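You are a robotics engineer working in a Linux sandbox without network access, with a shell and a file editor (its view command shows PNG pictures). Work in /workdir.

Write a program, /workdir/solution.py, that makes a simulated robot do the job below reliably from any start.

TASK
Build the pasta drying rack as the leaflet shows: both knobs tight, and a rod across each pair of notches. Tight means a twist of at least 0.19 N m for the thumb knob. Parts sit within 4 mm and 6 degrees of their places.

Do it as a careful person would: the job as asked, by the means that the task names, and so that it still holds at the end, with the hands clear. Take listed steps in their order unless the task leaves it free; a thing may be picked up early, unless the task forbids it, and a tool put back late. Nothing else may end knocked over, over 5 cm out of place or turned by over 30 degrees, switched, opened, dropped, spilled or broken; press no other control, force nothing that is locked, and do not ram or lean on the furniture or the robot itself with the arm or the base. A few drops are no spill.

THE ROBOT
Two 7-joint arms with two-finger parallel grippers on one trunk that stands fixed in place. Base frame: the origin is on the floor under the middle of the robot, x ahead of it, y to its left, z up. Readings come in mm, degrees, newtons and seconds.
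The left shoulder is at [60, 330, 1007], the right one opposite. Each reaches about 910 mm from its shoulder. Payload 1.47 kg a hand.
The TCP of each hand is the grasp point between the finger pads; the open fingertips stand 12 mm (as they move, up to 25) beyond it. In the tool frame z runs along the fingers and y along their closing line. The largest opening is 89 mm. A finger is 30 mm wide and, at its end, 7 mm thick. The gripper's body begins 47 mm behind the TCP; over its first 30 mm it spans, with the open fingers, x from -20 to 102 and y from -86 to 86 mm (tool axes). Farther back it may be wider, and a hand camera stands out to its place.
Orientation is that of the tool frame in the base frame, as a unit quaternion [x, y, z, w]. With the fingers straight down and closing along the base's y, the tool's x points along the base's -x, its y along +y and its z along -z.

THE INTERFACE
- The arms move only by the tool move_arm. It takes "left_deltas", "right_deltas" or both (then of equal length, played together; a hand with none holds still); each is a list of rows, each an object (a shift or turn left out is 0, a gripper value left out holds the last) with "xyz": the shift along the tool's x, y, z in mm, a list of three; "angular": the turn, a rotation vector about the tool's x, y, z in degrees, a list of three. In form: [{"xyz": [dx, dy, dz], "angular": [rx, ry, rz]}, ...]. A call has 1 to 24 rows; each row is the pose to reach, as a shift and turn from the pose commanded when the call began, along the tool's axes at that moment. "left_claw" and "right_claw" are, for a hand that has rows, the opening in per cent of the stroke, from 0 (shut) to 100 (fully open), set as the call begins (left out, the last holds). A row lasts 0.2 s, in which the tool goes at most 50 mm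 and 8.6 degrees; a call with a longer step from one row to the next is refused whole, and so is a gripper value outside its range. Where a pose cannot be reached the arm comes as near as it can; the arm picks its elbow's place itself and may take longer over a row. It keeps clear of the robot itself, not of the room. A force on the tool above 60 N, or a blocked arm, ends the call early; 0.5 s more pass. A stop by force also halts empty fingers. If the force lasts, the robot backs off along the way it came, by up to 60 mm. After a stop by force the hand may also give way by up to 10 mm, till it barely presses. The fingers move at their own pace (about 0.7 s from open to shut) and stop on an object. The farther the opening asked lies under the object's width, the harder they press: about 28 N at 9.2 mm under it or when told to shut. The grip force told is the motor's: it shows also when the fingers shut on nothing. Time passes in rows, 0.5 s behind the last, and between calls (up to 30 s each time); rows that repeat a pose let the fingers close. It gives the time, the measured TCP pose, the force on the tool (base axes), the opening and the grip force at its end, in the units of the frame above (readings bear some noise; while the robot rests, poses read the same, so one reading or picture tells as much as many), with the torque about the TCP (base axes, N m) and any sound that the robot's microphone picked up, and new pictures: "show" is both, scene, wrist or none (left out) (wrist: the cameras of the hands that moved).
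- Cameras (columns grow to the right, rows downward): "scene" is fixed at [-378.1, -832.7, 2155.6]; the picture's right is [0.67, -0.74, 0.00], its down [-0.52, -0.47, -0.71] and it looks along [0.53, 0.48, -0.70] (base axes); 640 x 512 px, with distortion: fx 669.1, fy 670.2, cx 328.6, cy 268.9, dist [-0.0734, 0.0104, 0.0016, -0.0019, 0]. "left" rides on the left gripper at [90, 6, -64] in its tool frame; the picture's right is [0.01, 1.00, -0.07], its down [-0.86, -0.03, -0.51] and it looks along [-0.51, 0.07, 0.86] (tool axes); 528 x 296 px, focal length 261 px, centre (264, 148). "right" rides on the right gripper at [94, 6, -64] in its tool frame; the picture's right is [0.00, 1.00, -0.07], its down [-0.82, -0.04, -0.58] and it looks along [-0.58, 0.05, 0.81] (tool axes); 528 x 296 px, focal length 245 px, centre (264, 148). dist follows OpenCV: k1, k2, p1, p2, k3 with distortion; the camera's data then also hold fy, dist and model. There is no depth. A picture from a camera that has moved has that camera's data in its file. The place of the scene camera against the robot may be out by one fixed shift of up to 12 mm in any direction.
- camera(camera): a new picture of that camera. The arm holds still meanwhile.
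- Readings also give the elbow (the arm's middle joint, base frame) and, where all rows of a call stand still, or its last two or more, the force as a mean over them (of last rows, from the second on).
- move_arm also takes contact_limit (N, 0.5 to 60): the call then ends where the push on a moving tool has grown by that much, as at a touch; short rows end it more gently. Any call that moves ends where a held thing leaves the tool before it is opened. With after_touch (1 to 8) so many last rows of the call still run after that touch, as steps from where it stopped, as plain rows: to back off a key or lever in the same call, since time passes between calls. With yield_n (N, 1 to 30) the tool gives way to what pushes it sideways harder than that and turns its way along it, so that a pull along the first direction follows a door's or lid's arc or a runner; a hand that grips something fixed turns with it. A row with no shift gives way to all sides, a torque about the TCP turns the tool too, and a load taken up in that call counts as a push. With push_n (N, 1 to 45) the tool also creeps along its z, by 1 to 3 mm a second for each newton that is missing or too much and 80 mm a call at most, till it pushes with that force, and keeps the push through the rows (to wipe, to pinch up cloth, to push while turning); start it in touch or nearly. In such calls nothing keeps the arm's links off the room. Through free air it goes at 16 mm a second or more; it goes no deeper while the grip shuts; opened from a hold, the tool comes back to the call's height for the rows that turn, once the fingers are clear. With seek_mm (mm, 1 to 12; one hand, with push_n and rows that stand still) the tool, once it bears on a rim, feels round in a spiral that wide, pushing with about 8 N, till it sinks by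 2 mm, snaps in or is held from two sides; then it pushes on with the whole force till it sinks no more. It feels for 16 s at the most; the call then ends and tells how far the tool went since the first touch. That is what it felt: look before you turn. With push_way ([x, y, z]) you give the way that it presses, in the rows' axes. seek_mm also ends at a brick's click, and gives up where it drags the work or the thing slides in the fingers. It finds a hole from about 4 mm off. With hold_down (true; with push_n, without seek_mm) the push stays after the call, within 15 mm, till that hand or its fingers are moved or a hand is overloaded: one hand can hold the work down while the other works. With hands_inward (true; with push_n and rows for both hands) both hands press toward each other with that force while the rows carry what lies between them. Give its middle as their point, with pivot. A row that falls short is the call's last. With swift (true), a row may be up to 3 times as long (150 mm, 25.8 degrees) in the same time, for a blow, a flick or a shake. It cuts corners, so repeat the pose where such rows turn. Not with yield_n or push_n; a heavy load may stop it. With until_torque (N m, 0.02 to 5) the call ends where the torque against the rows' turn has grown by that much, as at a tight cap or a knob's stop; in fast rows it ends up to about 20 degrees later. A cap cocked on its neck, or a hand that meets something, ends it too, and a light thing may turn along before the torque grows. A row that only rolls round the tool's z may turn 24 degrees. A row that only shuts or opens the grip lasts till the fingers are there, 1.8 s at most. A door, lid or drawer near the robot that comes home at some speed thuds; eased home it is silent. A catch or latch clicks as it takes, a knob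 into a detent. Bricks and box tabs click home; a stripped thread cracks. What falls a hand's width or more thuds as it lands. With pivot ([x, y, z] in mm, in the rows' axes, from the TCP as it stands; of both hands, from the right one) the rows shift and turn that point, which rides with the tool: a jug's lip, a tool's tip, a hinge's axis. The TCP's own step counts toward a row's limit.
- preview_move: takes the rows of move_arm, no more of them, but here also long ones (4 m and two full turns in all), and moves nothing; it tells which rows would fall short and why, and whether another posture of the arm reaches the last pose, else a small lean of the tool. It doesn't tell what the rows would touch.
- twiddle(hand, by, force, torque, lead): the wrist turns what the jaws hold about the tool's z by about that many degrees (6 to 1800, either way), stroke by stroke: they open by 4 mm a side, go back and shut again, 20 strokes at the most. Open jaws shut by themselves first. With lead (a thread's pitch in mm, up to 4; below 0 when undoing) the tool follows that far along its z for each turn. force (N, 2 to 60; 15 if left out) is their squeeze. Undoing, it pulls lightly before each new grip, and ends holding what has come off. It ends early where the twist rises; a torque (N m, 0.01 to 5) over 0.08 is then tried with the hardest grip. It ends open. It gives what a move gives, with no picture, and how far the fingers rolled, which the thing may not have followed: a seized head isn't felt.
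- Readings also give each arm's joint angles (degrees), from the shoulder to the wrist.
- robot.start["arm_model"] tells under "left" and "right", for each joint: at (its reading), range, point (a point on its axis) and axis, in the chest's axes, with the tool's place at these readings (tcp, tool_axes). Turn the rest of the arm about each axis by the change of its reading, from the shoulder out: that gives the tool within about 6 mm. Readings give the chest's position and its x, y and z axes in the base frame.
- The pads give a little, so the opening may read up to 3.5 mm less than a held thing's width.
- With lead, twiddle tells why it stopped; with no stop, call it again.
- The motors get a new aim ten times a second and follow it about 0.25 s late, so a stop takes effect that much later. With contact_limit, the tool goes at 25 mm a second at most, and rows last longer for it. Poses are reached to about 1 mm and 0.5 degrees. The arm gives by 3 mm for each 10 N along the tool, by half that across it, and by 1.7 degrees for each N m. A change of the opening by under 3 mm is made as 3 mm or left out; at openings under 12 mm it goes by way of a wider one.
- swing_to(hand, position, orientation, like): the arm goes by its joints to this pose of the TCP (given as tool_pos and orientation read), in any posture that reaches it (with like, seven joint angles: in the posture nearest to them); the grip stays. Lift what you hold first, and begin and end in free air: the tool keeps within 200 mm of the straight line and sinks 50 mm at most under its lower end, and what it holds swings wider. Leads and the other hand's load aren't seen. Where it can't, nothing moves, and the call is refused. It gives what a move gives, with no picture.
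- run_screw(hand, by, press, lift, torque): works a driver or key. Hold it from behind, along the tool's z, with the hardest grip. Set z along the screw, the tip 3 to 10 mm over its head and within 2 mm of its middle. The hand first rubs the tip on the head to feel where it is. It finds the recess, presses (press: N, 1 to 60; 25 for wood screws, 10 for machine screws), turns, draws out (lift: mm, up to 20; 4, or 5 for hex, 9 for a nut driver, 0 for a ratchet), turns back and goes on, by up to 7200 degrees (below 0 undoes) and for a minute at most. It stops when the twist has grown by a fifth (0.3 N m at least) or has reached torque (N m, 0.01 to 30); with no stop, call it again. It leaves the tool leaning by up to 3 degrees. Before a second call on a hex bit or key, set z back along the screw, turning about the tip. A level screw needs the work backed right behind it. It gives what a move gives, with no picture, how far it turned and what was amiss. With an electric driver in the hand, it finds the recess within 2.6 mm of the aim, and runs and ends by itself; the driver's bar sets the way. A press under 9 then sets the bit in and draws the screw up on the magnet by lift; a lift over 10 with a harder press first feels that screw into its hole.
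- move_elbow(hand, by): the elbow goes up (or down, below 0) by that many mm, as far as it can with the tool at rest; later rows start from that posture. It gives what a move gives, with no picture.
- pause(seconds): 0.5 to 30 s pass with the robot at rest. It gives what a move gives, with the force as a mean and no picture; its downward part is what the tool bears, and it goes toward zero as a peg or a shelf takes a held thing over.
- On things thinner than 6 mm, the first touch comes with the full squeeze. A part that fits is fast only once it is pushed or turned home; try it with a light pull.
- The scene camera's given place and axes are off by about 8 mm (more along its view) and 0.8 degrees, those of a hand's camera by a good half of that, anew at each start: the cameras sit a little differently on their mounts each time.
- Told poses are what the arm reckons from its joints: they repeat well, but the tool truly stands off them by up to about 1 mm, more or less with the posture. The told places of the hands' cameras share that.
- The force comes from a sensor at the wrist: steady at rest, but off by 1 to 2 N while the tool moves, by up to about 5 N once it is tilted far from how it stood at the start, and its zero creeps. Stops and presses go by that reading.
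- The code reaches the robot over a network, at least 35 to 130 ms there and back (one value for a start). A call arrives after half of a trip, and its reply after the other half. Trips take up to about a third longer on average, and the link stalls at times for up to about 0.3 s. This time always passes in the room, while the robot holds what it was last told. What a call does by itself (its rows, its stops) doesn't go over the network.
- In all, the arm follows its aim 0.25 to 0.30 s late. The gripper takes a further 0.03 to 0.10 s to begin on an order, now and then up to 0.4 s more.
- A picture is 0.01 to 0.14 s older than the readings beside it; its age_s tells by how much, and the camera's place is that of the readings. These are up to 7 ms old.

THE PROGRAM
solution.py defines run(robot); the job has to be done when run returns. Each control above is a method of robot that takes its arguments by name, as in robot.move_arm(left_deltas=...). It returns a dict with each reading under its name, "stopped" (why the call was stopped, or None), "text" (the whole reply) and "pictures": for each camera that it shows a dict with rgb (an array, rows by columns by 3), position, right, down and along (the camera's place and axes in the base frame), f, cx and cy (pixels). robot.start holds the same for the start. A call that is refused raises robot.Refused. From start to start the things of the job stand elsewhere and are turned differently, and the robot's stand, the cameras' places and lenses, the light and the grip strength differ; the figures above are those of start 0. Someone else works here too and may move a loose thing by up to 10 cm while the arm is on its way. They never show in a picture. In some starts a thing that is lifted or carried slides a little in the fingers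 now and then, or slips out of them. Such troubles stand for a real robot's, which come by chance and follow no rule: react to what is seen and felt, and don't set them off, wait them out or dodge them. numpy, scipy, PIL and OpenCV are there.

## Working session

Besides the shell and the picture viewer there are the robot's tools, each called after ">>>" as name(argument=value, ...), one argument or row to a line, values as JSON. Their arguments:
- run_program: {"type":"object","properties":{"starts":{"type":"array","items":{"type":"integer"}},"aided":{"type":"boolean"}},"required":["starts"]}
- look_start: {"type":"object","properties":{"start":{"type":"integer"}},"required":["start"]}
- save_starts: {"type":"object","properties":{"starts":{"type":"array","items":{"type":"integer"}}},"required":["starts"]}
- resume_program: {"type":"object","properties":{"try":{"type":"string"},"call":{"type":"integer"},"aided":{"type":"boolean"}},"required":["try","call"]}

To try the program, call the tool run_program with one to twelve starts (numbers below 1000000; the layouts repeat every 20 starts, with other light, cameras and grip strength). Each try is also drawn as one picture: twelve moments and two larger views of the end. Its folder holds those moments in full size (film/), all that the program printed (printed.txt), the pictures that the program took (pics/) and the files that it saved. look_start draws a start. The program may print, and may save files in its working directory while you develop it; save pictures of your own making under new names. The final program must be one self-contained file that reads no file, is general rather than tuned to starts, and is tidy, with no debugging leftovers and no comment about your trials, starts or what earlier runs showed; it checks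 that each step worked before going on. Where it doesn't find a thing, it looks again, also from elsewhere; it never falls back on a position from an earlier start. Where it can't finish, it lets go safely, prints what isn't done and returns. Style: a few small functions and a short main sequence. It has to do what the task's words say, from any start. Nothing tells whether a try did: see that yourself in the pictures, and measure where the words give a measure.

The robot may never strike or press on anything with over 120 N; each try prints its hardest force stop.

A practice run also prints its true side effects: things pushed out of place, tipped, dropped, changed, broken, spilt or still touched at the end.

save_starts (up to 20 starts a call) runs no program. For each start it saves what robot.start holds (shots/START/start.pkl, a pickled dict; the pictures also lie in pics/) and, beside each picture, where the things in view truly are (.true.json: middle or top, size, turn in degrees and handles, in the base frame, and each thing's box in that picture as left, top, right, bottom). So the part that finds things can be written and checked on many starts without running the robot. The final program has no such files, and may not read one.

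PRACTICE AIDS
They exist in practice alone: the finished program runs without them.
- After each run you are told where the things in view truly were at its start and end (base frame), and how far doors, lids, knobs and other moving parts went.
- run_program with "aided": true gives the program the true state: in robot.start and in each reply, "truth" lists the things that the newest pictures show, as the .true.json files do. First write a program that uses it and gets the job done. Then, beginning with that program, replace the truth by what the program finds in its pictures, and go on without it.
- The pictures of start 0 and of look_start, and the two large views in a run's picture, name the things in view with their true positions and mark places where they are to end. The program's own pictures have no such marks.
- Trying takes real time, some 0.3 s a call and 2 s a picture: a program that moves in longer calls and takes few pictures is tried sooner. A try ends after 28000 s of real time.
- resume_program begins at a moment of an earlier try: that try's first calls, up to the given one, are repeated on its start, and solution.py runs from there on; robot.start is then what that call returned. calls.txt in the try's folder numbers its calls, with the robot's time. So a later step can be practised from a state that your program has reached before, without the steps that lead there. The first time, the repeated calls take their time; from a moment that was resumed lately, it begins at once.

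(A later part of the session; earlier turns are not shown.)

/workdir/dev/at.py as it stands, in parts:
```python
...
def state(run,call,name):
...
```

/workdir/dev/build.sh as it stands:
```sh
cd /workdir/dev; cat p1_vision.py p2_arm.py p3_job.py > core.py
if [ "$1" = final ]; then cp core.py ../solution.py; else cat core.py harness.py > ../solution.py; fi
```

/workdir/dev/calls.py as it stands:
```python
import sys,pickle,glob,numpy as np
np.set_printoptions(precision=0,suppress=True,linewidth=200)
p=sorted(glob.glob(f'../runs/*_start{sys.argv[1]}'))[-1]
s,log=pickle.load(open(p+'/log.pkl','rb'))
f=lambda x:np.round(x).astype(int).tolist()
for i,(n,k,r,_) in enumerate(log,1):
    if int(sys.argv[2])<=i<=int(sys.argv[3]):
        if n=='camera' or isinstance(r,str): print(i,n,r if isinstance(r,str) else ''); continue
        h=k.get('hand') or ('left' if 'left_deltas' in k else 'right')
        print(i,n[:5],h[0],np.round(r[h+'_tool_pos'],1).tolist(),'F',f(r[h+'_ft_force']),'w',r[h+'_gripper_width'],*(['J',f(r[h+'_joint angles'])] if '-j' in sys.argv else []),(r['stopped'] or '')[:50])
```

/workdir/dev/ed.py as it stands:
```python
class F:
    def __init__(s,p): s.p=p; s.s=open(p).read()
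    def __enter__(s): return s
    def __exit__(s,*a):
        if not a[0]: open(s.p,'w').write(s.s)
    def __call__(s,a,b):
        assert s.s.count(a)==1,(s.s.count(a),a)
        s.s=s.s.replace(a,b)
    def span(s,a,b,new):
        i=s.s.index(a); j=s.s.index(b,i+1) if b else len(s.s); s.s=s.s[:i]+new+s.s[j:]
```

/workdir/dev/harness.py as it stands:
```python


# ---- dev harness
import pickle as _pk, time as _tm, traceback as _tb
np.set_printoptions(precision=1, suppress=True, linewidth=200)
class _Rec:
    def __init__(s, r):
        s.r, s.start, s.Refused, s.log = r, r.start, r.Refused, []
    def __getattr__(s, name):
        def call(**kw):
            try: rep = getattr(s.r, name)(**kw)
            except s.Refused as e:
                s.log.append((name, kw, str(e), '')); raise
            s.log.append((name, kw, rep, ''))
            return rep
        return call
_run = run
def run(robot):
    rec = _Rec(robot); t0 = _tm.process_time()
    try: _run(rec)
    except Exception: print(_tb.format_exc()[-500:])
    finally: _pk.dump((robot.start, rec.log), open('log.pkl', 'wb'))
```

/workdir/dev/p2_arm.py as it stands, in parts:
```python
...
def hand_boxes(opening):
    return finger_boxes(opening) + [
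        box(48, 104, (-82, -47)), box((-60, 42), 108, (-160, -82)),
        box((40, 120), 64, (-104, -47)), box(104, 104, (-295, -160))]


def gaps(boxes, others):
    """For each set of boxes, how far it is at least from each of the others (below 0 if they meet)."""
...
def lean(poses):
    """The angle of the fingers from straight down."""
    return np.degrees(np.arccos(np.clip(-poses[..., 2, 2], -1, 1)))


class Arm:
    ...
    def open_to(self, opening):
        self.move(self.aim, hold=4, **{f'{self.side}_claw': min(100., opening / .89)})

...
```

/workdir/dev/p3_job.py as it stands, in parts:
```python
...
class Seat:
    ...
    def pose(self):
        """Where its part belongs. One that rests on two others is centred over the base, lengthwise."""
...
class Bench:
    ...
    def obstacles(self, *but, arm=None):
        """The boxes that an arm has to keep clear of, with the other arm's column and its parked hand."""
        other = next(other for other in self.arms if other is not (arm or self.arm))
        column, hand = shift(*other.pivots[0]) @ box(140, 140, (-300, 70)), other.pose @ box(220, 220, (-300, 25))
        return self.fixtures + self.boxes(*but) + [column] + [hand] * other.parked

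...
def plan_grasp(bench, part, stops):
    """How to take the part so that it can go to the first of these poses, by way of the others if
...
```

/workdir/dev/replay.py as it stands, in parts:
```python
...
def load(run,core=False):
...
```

```bash
cd /workdir/dev && cat replay.py | head -70; cat at.py; python3 calls.py 297 150 200
```

```text
"""replay.py RUN [from [to]] [-c (use core.py)] [-v]: replays a log through the program and prints what it believed."""
import sys,pickle,types,glob,numpy as np
np.set_printoptions(precision=1,suppress=True,linewidth=200)
NAMES={'base':'base','post':'rack post','crossbar':'crossbar','knob':'thumb knob','rod':'drying rod'}
class Done(BaseException): pass
def load(run,core=False):
    path=sorted(glob.glob(f'../runs/{run}' if '_' in run else f'../runs/*_start{run}'))[-1]
    src=open('core.py' if core else path+'/solution.py').read(); src=src.split('# ---- dev harness')[0]+''.join(open(path+'/solution.py').read().split('# ---- drop injection')[1:]).replace('len(arm.robot.log)','0')
    M=types.ModuleType('sol'); sys.modules['sol']=M; exec(compile(src,'core.py' if core else path+'/solution.py','exec'),M.__dict__)
    start,log=pickle.load(open(path+'/log.pkl','rb'))
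    class Robot:
        class Refused(Exception): pass
        i=0; truth=None; stop=None
        def __getattr__(s,name):
            def call(**kw):
                if s.i>=len(log) or s.i==s.stop: raise Done('end')
                n,k,rep,_=log[s.i]
                if n!=name: raise Done(f'diverged at {s.i}: {name} for {n}')
                s.i+=1
                if isinstance(rep,str):
                    if not any(isinstance(l[2],str) for l in log[s.i-6:s.i-1]): say('REFUSED',rep[:20])
                    raise s.Refused(rep)
                if rep.get('truth'): s.truth=rep['truth']
                if rep.get('stopped') and 'contact_limit' not in kw: say('STOP',name,rep['stopped'])
                if name=='twiddle': say('twiddle',[l for l in rep['text'].split('\n') if 'roll' in l or 'stopped' in l])
                for l in rep.get('text','').split('\n'):
                    if 'sound' in l or 'out of reach' in l or 'heard' in l: say('TEXT',l[:150])
                return rep
            return call
    R=Robot(); R.start=start; R.log=log; R.path=path
    global robot; robot=R
    return M,R
lo,hi=0,1e9
def say(*a):
    if lo<=robot.i<=hi: print(robot.i,*a)
def true_of(kind,pose):
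    c=(pose@kind.shape.box)[:3,3]
    ts=[t for t in robot.truth or [] if NAMES[kind.name] in t['name']]
    return min(ts,key=lambda t:np.linalg.norm(c-t['centre'])) if ts else None
def err(kind,pose):
    t=true_of(kind,pose); c=(pose@kind.shape.box)[:3,3]
    return f"e{c-t['centre']} y{t['yaw']:.0f} t{t['tilt']}" if t else f"@{c}"
def hook(M,verbose):
    M.print=lambda *a:say('>>',*a)
    def wrap(o,name,f):
        if hasattr(o,name):
            g=getattr(o,name); setattr(o,name,lambda *a,**k:f(g,*a,**k))
    st={'rev':0,'out':[]}
    def flush():
        if st['out']: say(' | '.join(st['out']))
        st['out']=[]
    def refit(g,b,part,views,*a,**k):
        f=g(b,part,views,*a,**k); kind=part.kind; d=M.distance(f.pose,part.pose)
        if f.count and (verbose>1 or verbose and kind.name in('rod','crossbar') and not st.get('hover') or not st.get('hover') and (f.share<.66 or d>3)):
            st['out'].append(f"{kind.name[:4]} {len(views)}v {f.share:.2f}/{f.count} d{d:.1f} {err(kind,f.pose)}")
        if not st['rev']: flush()
        return f
    wrap(M.Bench,'refit',refit)
    def rip(g,b,*a):
        st['hover']=1; r=g(b,*a); st['hover']=0
        if not r: say('rack not in place')
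        return r
    wrap(M.Bench,'rack_in_place',rip)
    def admit(g,b,kind,fit):
        n=len(b.parts); g(b,kind,fit); r=len(b.parts)>n
        if (verbose or st.get('built')) and (r or verbose>1): say('admit',kind.name,bool(r),f'{fit.share:.2f}/{fit.count}',err(kind,fit.pose))
        return r
    wrap(M.Bench,'admit',admit)
    def build(g,b,*a): st['built']=1; M.bench=b; return g(b,*a)
    wrap(M,'mount',build)
"""state(run, call, method): replays to the first call of a Bench method at or after that call; returns M, bench, args (cached as plain data)"""
import replay,sys,pickle,os,numpy as np,core
def state(run,call,name):
    f=f'hand/at_{run}_{call}_{name}.st'
    if not os.path.exists(f):
        M,R=replay.load(run); M.print=lambda *a:0; replay.lo=1e9; o=M.Bench if hasattr(M.Bench,name) else M; g=getattr(o,name)
        def h(b,*a,**k):
            if R.i>=call:
                pass
                for kind in M.KINDS: kind.tag=kind.name
                class P(pickle.Pickler):
                    def persistent_id(s,x): return x.name if isinstance(x,M.Kind) else "robot" if x is R else None
                P(open(f,'wb')).dump((b,a,R.truth)); raise replay.Done()
            return g(b,*a,**k)
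        setattr(o,name,h)
        try: M.run(R)
        except replay.Done: pass
    sys.modules['sol']=core
    class U(pickle.Unpickler):
        def persistent_load(s,n): return ([k for k in core.KINDS if k.name==n]+[None])[0]
    return U(open(f,'rb')).load()
150 camera 
151 move_ l [501.2, 352.7, 773.3] F [0, 0, 0] w 22.1 
152 move_ l [501.0, 353.0, 825.9] F [0, 0, 0] w 22.1 
153 swing l [502.1, 353.4, 975.3] F [0, 0, 0] w 0.0 stopped (left hand): the held thing left the tool;
154 move_ l [502.1, 353.4, 975.3] F [0, 0, 0] w 32.7 
155 move_ l [500.9, 352.8, 1045.0] F [0, 0, 0] w 32.7 
156 swing l [550.7, 313.6, 1057.8] F [0, 0, 0] w 32.7 
157 camera 
158 swing l [502.6, 350.0, 1067.3] F [0, 0, 0] w 32.7 
159 swing l [452.0, 379.4, 1058.1] F [0, 0, 0] w 32.7 
160 camera 
161 swing l [488.9, 410.9, 1058.4] F [0, 0, 1] w 32.7 
162 camera 
163 swing l [495.3, 327.8, 1058.0] F [0, 0, 1] w 32.7 
164 camera 
165 swing l [443.2, 361.4, 1069.2] F [0, 0, 0] w 32.7 
166 swing l [394.3, 389.2, 1058.6] F [0, 0, 0] w 32.7 
167 camera 
168 swing l [429.4, 422.7, 1057.3] F [0, 0, 1] w 32.7 
169 camera 
170 swing l [530.8, 321.8, 1057.9] F [0, 0, 0] w 32.7 
171 camera 
172 swing l [481.3, 357.9, 1068.9] F [0, 0, 1] w 32.7 
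173 swing l [430.9, 385.3, 1058.7] F [0, 0, 0] w 32.7 
174 camera 
175 swing l [466.6, 417.9, 1057.9] F [0, 0, 0] w 32.7 
176 camera 
177 swing l [494.6, 328.2, 1058.0] F [0, 0, 0] w 32.7 
178 camera 
179 swing l [442.1, 362.9, 1068.6] F [0, 0, 0] w 32.7 
180 swing l [393.8, 389.4, 1058.7] F [0, 0, 0] w 32.7 
181 camera 
182 swing l [428.9, 422.5, 1057.5] F [0, 0, 0] w 32.7 
183 camera 
184 swing l [531.3, 322.0, 1057.7] F [0, 0, 0] w 32.7 
185 camera 
186 swing l [482.0, 357.5, 1068.1] F [0, 0, 0] w 32.7 
187 swing l [431.2, 385.3, 1058.4] F [0, 0, 0] w 32.7 
188 camera 
189 swing l [467.2, 417.4, 1057.6] F [0, 0, 0] w 32.7 
190 camera 
191 move_ l [467.2, 417.5, 1057.5] F [0, 0, 0] w 32.7 
192 swing l [444.8, 365.7, 852.2] F [0, 0, 0] w 32.7 
193 camera 
194 move_ l [445.7, 365.9, 846.4] F [0, 0, 0] w 32.7 
195 move_ l [445.5, 366.3, 783.5] F [0, 0, 0] w 32.7 
196 camera 
197 move_ l [446.0, 366.2, 784.4] F [2, 0, 2] w 22.1 
198 move_ l [445.1, 366.0, 835.5] F [0, 0, -1] w 22.1 
199 swing l [444.7, 366.3, 985.2] F [0, 0, 0] w 22.1 
200 swing l [559.4, 186.1, 1021.2] F [0, 0, 0] w 22.1 
```

```bash
cd /workdir/dev && grep -n "play" p1_vision.py p2_arm.py p3_job.py; grep -n "Kind(" -A3 p1_vision.py | head -60; cp core.py good_044.py
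```

```text
p1_vision.py:150:    play: float = 0  # how much wider they open to let go
p1_vision.py:184:            handles=(shift(),), width=20, play=13, pads=((0, 15), (0, 6), (10, 5), (-10, 5)),
p1_vision.py:190:           width=22, play=11, pads=((0, 8), (0, 3), (0, -2)), lift=52, push=6, sinks=26)
p1_vision.py:194:            twins=spins(10), handles=(shift(), shift(z=-3)), width=28, play=10,
p1_vision.py:199:           handles=(shift(), shift(x=35), shift(x=-35)), width=12, play=6, pads=((0, 9), (0, 4)),
p3_job.py:39:        """Its pose in a rack without any play."""
p3_job.py:46:        """How far its part is from there, seen from above. A crossbar can also turn, within its play."""
p3_job.py:383:    fits = gaps(holds[:, None] @ hand_boxes(width + kind.play), [kind.shape.box])[:, 0] > 2
p3_job.py:395:    hand = hand_boxes(part.kind.width * bench.size + part.kind.play)
p3_job.py:455:    arm, play = bench.arm, part.kind.play
p3_job.py:456:    roomy = gaps(part.pose @ hold @ hand_boxes(part.width + 2 * play), bench.obstacles(part)).min() > 1
p3_job.py:457:    arm.open_to(part.width + (2 if roomy else 1) * play)
p3_job.py:476:    arm.open_to(part.width + part.kind.play)
179:BASE = Kind('base', 1, Shape(block(240, 120, (0, 28)), pitch=6), ((-.55, -.1), (.09, .5), (-1.2, .4)),
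180-            rests=[shift()], guises=[shift()], twins=spins(180), spread=(3, 3, .01, .01, .01, 2))
181:POST = Kind('post', 2, Shape(block(20, 20, (-158, 12)), block(11, 11, (12, 33)), drum(6, 33, 45), sunk=-138), WOOD,
182-            rests=[shift(z=166), shift(z=14) @ turn(y=90), shift(z=38) @ turn(y=90)],
183-            guises=[*spins(30, 90), *shift(z=20) @ spins(30, 90), turn(x=180)], twins=spins(90),
184-            handles=(shift(),), width=20, play=13, pads=((0, 15), (0, 6), (10, 5), (-10, 5)),
--
186:BAR = Kind('crossbar', 2, crossbar(), ((.25, 1.2), (-.4, -.03), (-1.6, -.1)),
187-           rests=[shift(z=17), shift(z=39)], twins=spins(180),
188-           guises=[shift(y=slide) @ turn(y=roll) for slide in (0, -11, 11) for roll in range(0, 360, 90)],
189-           handles=(shift(y=3) @ turn(z=90), *(shift(y=52) @ turn(z=90) @ roll for roll in rolls(90))),
--
191:KNOB = Kind('knob', 2, thumb_knob(), ((-.36, .05), (-.12, .05), (-3, -.45)),
192-            rests=[shift(z=20), shift(z=42)],
193-            guises=rolls(180) + [spin @ turn(x=tilt) for spin in spins(30) for tilt in (90, 58)],
194-            twins=spins(10), handles=(shift(), shift(z=-3)), width=28, play=10,
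--
196:ROD = Kind('rod', 6, Shape(apply(turn(y=90), drum(12, -119.3, 119.3))), WOOD,
197-           rests=[shift(z=24), shift(z=10), shift(z=34), shift(z=203)], guises=[shift()],
198-           twins=[spin @ roll for spin in spins(180) for roll in rolls(15)],
199-           handles=(shift(), shift(x=35), shift(x=-35)), width=12, play=6, pads=((0, 9), (0, 4)),
```

```bash
cd /workdir/dev && python3 - <<'E'
from ed import F
with F('p3_job.py') as r:
    r("""def holds_on(kind, handles, size):
""","""SNUG = 6  # how much wider than a part the fingers open where it lies close to another


def holds_on(kind, handles, size):
""")
    r("""    hand = hand_boxes(part.kind.width * bench.size + part.kind.play)
""","""    hand = hand_boxes(part.kind.width * bench.size + (SNUG if bench.setbacks > 1 else part.kind.play))
""")
    r("""    arm, play = bench.arm, part.kind.play
    roomy = gaps(part.pose @ hold @ hand_boxes(part.width + 2 * play), bench.obstacles(part)).min() > 1
    arm.open_to(part.width + (2 if roomy else 1) * play)
""","""    arm = bench.arm
    plays = [play for play in (part.kind.play, 2 * part.kind.play)
             if gaps(part.pose @ hold @ hand_boxes(part.width + play), bench.obstacles(part)).min() > 1]
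    arm.open_to(part.width + max(plays, default=SNUG))
""")
E
sh build.sh; cat > t60.py <<'E'
# how often would the snug opening be chosen in ordinary picks?
import replay,sys,numpy as np
for run in sys.argv[1:]:
    M,R=replay.load(run); M.print=lambda *a:0; replay.lo=1e9
    g=M.reach_for; out=[]
    def h(b,part,hold):
        gp=[M.gaps(part.pose@hold@M.hand_boxes(part.width+p),b.obstacles(part)).min() for p in (6,part.kind.play,2*part.kind.play)]
        out.append(f"{part.kind.name[:3]}{np.round(gp).astype(int).tolist()}")
        return g(b,part,hold)
    M.reach_for=h
    try: M.run(R)
    except replay.Done as e: out.append(str(e))
    print(run,*out,flush=True)
E
(OMP_NUM_THREADS=1 python3 t60.py 044_start297 > r1.txt 2>&1 &) ; OMP_NUM_THREADS=1 python3 t60.py 044_start276 > r2.txt 2>&1; sleep 30; cat r1.txt r2.txt
```

```text
044_start297 pos[44, 43, 37] pos[47, 47, 42] cro[10, 10, 11] cro[1, 1, -4] cro[12, 12, 13] kno[7, 8, 10] kno[6, 8, 13] kno[7, 9, 11] kno[6, 7, 8] kno[8, 8, 8] kno[5, 7, 12] kno[6, 8, 11] cro[18, 18, 18] cro[17, 17, 17] rod[9, 9, 6] rod[7, 7, 4] rod[8, 8, 5] rod[8, 8, 5] rod[7, 7, 4] rod[15, 15, 15]
044_start276 pos[41, 41, 41] pos[70, 66, 60] cro[10, 10, 11] cro[10, 10, 11] kno[9, 10, 11] kno[6, 8, 13] kno[7, 9, 12] kno[7, 8, 9] kno[12, 13, 14] kno[12, 12, 13] kno[6, 8, 13] kno[7, 9, 12] kno[6, 8, 9] cro[19, 19, 19] cro[19, 19, 19] rod[8, 8, 5] rod[13, 13, 13] rod[8, 8, 5] rod[6, 6, 3] rod[7, 7, 4] rod[13, 13, 13]
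```

>>> run_program(
  starts=[297],
  aided=true,
)

```text
start 297: the program ran to its end; ended at 1240 s after 548 calls; force stops 0; side effects: none; picture: runs/045_start297/film.png
truly, at the start (base frame, mm): green marble base middle [510.0, 23.0, 751.0], turned -58.0 degrees; rack post middle [640.0, 388.0, 846.0], turned -17.0 degrees; notched crossbar middle [445.0, 364.0, 756.0], turned -104.0 degrees; rack post middle [612.0, 272.0, 846.0], turned -104.0 degrees; notched crossbar middle [501.0, 350.0, 756.0], turned -104.0 degrees; drying rod middle [406.0, -300.0, 761.0], turned 158.0 degrees; drying rod middle [440.0, -314.0, 761.0], turned 158.0 degrees; drying rod middle [473.0, -327.0, 761.0], turned -22.0 degrees; drying rod middle [507.0, -341.0, 761.0], turned -22.0 degrees; drying rod middle [542.0, -356.0, 761.0], turned -22.0 degrees; drying rod middle [576.0, -370.0, 761.0], turned -22.0 degrees; thumb knob middle [578.0, 247.0, 755.0], turned -94.0 degrees; thumb knob middle [681.0, 377.0, 755.0], turned -32.0 degrees; purple drying mat middle [491.0, -335.0, 748.0], turned -112.0 degrees; blue drying mat middle [541.0, 341.0, 749.0], turned -104.0 degrees
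truly, at the end (base frame, mm): green marble base middle [510.0, 23.0, 751.0], turned -58.0 degrees; rack post middle [463.0, 99.0, 848.0], turned -58.0 degrees; notched crossbar middle [463.0, 99.0, 927.0], turned -150.0 degrees; rack post middle [557.0, -53.0, 848.0], turned -148.0 degrees; notched crossbar middle [558.0, -53.0, 927.0], turned -149.0 degrees; drying rod middle [479.0, 5.0, 932.0], turned -148.0 degrees; drying rod middle [594.0, 75.0, 931.0], turned -148.0 degrees; drying rod middle [452.0, -12.0, 932.0], turned 32.0 degrees; drying rod middle [568.0, 57.0, 931.0], turned 32.0 degrees; drying rod middle [425.0, -29.0, 932.0], turned 32.0 degrees; drying rod middle [541.0, 42.0, 931.0], turned 32.0 degrees; thumb knob middle [462.0, 99.0, 947.0], turned -132.0 degrees; thumb knob middle [558.0, -53.0, 947.0], turned -11.0 degrees
The rack is built.
```

```bash
cd /workdir/dev && cat > t61.py <<'E'
import at,core as M,numpy as np,sys
for call in map(int,sys.argv[1:]):
    b,a,truth=at.state('044_start297',call,'fetch')
    kind,spares,goal=a
    for sb in (1,2):
        b.setbacks=sb
        for part in spares:
            plan=M.plan_grasp(b,part,[goal])
            if plan:
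                hold=plan[1]
                gp=[M.gaps(plan[2]@M.hand_boxes(part.width+p),b.obstacles(part)).min() for p in (6,11,22)]
                print(call,sb,np.round(part.pose[:3,3]),np.round(hold[:3,3]),round(M.lean(plan[2])),np.round(gp,1))
            else: print(call,sb,np.round(part.pose[:3,3]),None)
E
(OMP_NUM_THREADS=1 python3 t61.py 162 > r1.txt 2>&1 &) ; OMP_NUM_THREADS=1 python3 t61.py 176 > r2.txt 2>&1; sleep 5; cat r1.txt r2.txt
```

```text
162 1 [445. 363. 756.] None
162 1 [481. 358. 757.] None
162 2 [445. 363. 756.] None
162 2 [481. 358. 757.] None
176 1 [444. 363. 756.] None
176 1 [481. 358. 757.] None
176 2 [444. 363. 756.] None
176 2 [481. 358. 757.] [26. 59.  0.] 15 [ 1.3 -1.1 -1.5]
```

```bash
cd /workdir/dev && sed -i 's/pads=((0, 8), (0, 3), (0, -2)), lift=52/pads=((0, 8), (0, 3), (0, -3.5)), lift=52/' p1_vision.py && sh build.sh && OMP_NUM_THREADS=1 python3 t61.py 162 176
```

```text
162 1 [445. 363. 756.] [-0.  3. 29.] 1 [ 2.2  1.2 -4.3]
162 1 [481. 358. 757.] None
162 2 [445. 363. 756.] [-0.  3. 29.] 1 [ 2.2  1.2 -4.3]
162 2 [481. 358. 757.] None
176 1 [444. 363. 756.] [-0.  3. 29.] 0 [ 2.   1.9 -3.5]
176 1 [481. 358. 757.] None
176 2 [444. 363. 756.] [-0.  3. 29.] 0 [ 2.   1.9 -3.5]
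176 2 [481. 358. 757.] [28. 59.  0.] 15 [ 1.6 -0.8 -1.1]
```

```bash
cd /workdir/dev && sh build.sh final && cp ../solution.py final_046.py && awk 'length>120' ../solution.py; wc -l ../solution.py; python3 -m pyflakes ../solution.py 2>&1 | head; grep -nE "open\(|pickle|truth|harness|print\(" ../solution.py; sed -n 1,215p ../solution.py
```

```text
1403 ../solution.py
python3.13: No module named pyflakes
372:def footprint(length, width, yaw):
391:    scores = np.array([cv2.filter2D(seen, -1, footprint(length, width, yaw)) for yaw in yaws])
1384:            print(f'Setback: {setback}.')
1401:        print('Not done: the hands are not clear.')
1403:    print('The rack is built.' if built else f"Not done: {undone or 'the whole rack'}.")
"""Builds the pasta drying rack: posts, crossbars, thumb knobs, then rods.

The parts are found with the hand cameras, by colour first and then by fitting their edges.
Lengths are in mm and angles in degrees. A pose is a 4x4 matrix in the base frame; that of a
part includes the size of the kit. A box is the matrix that maps the cube of +-1 onto it.
"""
from collections import namedtuple
from dataclasses import dataclass
from itertools import product

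import cv2
import numpy as np
from numpy.linalg import inv, norm
from scipy.sparse.csgraph import dijkstra
from scipy.spatial import ConvexHull
from scipy.spatial.transform import Rotation


class Setback(Exception):
    """A step did not work out; the job goes on from what is known now."""


# ---------------------------------------------------------------- geometry

CUBE = np.array(list(product((-1., 1.), repeat=3)))


def shift(x=0., y=0., z=0.):
    pose = np.eye(4)
    pose[:3, 3] = x, y, z
    return pose


def turn(x=0., y=0., z=0.):
    pose = np.eye(4)
    pose[:3, :3] = cv2.Rodrigues(np.radians([x, y, z], dtype=float))[0]
    return pose


def nudge(x):
    return shift(*x[:3]) @ turn(*x[3:6])


def grow(factor):
    return np.diag([factor, factor, factor, 1.])


def about(pose, change):
    """The pose after a change made at its own origin, along the base frame's axes."""
    return shift(*pose[:3, 3]) @ change @ shift(*-pose[:3, 3]) @ pose


def rigid(pose):
    return pose @ grow(1 / norm(pose[:3, 0]))


def rotvec(pose):
    return Rotation.from_matrix(rigid(pose)[:3, :3]).as_rotvec(degrees=True)


def apply(pose, points):
    return np.asarray(points) @ pose[:3, :3].T + pose[:3, 3]


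def unit(vectors):
    return vectors / (norm(vectors, axis=-1, keepdims=True) + 1e-12)


def distance(a, b):
    return norm(a[:3, 3] - b[:3, 3])


def box(*spans):
    """A box from three spans, each a length about the middle or a pair of limits."""
    low, high = np.array([(-s / 2, s / 2) if np.isscalar(s) else s for s in spans]).T
    return shift(*(low + high) / 2) @ np.diag([*(high - low) / 2, 1])


def block(*spans):
    return apply(box(*spans), CUBE)


def drum(diameter, *heights):
    return np.array([apply(turn(z=angle), [diameter / 2, 0, z])
                     for angle in range(0, 360, 15) for z in heights])


def box_faces(boxes):
    planes = np.c_[np.r_[np.eye(3), -np.eye(3)], -np.ones(6)] @ inv(np.reshape(boxes, (-1, 4, 4)))
    return planes / norm(planes[..., :3], axis=-1, keepdims=True)


def hidden(eye, points, solids):
    """Which points lie behind or in any of the convex solids, each given by its face planes."""
    near = (solids @ np.r_[eye, 1])[..., None] + .05
    far = solids @ np.c_[points, np.ones(len(points))].T + .05
    crossing = near / (near - far + 1e-12)
    enter = np.where(near > 0, np.where(far < 0, crossing, 2), 0).max(1)
    leave = np.where((near < 0) & (far > 0), crossing, 1).min(1)
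    return (enter < leave).any(0)


# ---------------------------------------------------------------- the kit

class Shape:
    """A union of convex solids, with sample points along its edges, from the height `sunk` up."""

    def __init__(self, *solids, pitch=3, sunk=-np.inf):
        hulls = [ConvexHull(corners) for corners in solids]
        faces = [np.unique(hull.equations.round(5), axis=0) for hull in hulls]
        self.faces = np.array([np.resize(f, (max(map(len, faces)), 4)) for f in faces])
        self.corners = np.concatenate(solids)
        self.box = box(*zip(self.corners.min(0), self.corners.max(0)))
        edges = np.array([row for hull in hulls for row in self.sample_edges(hull, pitch)])
        depth = (self.faces[..., :3] @ edges[:, 0].T + self.faces[..., 3:]).max(1)
        self.edges = edges[((depth < .01).sum(0) < 2) & (edges[:, 0, 2] > sunk)].transpose(1, 0, 2)

    @staticmethod
    def sample_edges(hull, pitch):
        for i, neighbours in enumerate(hull.neighbors):
            for j in neighbours[neighbours > i]:
                normals = hull.equations[[i, j], :3]
                if normals[0] @ normals[1] < .9999:
                    a, b = hull.points[np.intersect1d(*hull.simplices[[i, j]])]
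                    count = int(norm(b - a) / pitch) + 1
                    for k in range(count):
                        yield a + (b - a) * (k + .5) / count, (b - a) / norm(b - a), *normals

    def outline(self, eye):
        """Points on the rims and creases that show from there, with the ways along and outward."""
        points, along, first, second = self.edges
        faces_first, faces_second = (((eye - points) * n).sum(1) > 0 for n in (first, second))
        shown = (faces_first != faces_second) | (faces_first & ((first * second).sum(1) < .75))
        shown[shown] = ~hidden(eye, points[shown], self.faces)
        return np.array([points, along, unit(first + second)])[:, shown]


@dataclass(eq=False)
class Kind:
    name: str
    count: int
    shape: Shape
    colour: tuple  # limits of warmth, greenness and brightness, as log ratios to the table's
    rests: list  # poses over the table in which to look for it, the usual one first
    guises: list  # turns that its patch of colour does not tell apart
    twins: list  # turns that leave it the same
    spread: tuple = (3, 3, 1, 1, 1, 3)  # how far it is likely to be shifted and turned from its known pose
    handles: tuple = ()  # where to take it: the fingers close along y
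    width: float = 0  # between the fingers
    play: float = 0  # how much wider they open to let go
    pads: tuple = ()  # where the handle may lie on a finger (off its middle, from its tip), the surest first
    lift: float = 0  # how far it goes straight up from a place, and down to one
    push: float = 0  # the force, in N, with which it is set in
    sinks: float = 0  # how far under the rim of its seat it then comes, at least


def spins(step, end=360):
    return [turn(z=angle) for angle in range(0, end, step)]


def rolls(step):
    return [turn(x=angle) for angle in range(0, 360, step)]


def crossbar():
    half = [np.r_[block(22, (a, b), (-1, 9)), block(22, (a + 2 * (a > 7), b - 2 * (b < 116)), (9, 11))]
            for a, b in ((6.2, 29.4), (42.6, 61.4), (74.6, 93.4), (106.6, 116))]
    half.append(block((6.2, 11), 12.4, (-1, 11)))
    return Shape(block(22, 232, (-11, -1)), *half, *(apply(turn(z=180), solid) for solid in half))


def thumb_knob():
    head = np.r_[drum(27.6, -6.5, 4.2), drum(27, 5.2), drum(25.4, 6)]
    return Shape(head, drum(17.5, -14, -6.5), drum(6.5, -14.1, -14), pitch=2)


WOOD = (.16, .8), (-.1, .2), (-.4, 1)

BASE = Kind('base', 1, Shape(block(240, 120, (0, 28)), pitch=6), ((-.55, -.1), (.09, .5), (-1.2, .4)),
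            rests=[shift()], guises=[shift()], twins=spins(180), spread=(3, 3, .01, .01, .01, 2))
POST = Kind('post', 2, Shape(block(20, 20, (-158, 12)), block(11, 11, (12, 33)), drum(6, 33, 45), sunk=-138), WOOD,
            rests=[shift(z=166), shift(z=14) @ turn(y=90), shift(z=38) @ turn(y=90)],
            guises=[*spins(30, 90), *shift(z=20) @ spins(30, 90), turn(x=180)], twins=spins(90),
            handles=(shift(),), width=20, play=13, pads=((0, 15), (0, 6), (10, 5), (-10, 5)),
            lift=48, push=8, sinks=12)
BAR = Kind('crossbar', 2, crossbar(), ((.25, 1.2), (-.4, -.03), (-1.6, -.1)),
           rests=[shift(z=17), shift(z=39)], twins=spins(180),
           guises=[shift(y=slide) @ turn(y=roll) for slide in (0, -11, 11) for roll in range(0, 360, 90)],
           handles=(shift(y=3) @ turn(z=90), *(shift(y=52) @ turn(z=90) @ roll for roll in rolls(90))),
           width=22, play=11, pads=((0, 8), (0, 3), (0, -3.5)), lift=52, push=6, sinks=26)
KNOB = Kind('knob', 2, thumb_knob(), ((-.36, .05), (-.12, .05), (-3, -.45)),
            rests=[shift(z=20), shift(z=42)],
            guises=rolls(180) + [spin @ turn(x=tilt) for spin in spins(30) for tilt in (90, 58)],
            twins=spins(10), handles=(shift(), shift(z=-3)), width=28, play=10,
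            pads=((0, 8), (0, 3), (7, 6), (-7, 6), (10, 4), (-10, 4)), lift=28, push=5, sinks=2.2)
ROD = Kind('rod', 6, Shape(apply(turn(y=90), drum(12, -119.3, 119.3))), WOOD,
           rests=[shift(z=24), shift(z=10), shift(z=34), shift(z=203)], guises=[shift()],
           twins=[spin @ roll for spin in spins(180) for roll in rolls(15)],
           handles=(shift(), shift(x=35), shift(x=-35)), width=12, play=6, pads=((0, 9), (0, 4)),
           lift=34, push=3.5, sinks=7)
KINDS = BASE, POST, BAR, ROD, KNOB


class Part:
    def __init__(self, kind, pose):
        self.kind, self.pose = kind, pose
        self.origin = pose  # where it can be put back

    @property
    def box(self):
        return self.pose @ self.kind.shape.box

    @property
    def width(self):
        return self.kind.width * norm(self.pose[:3, 0])
```

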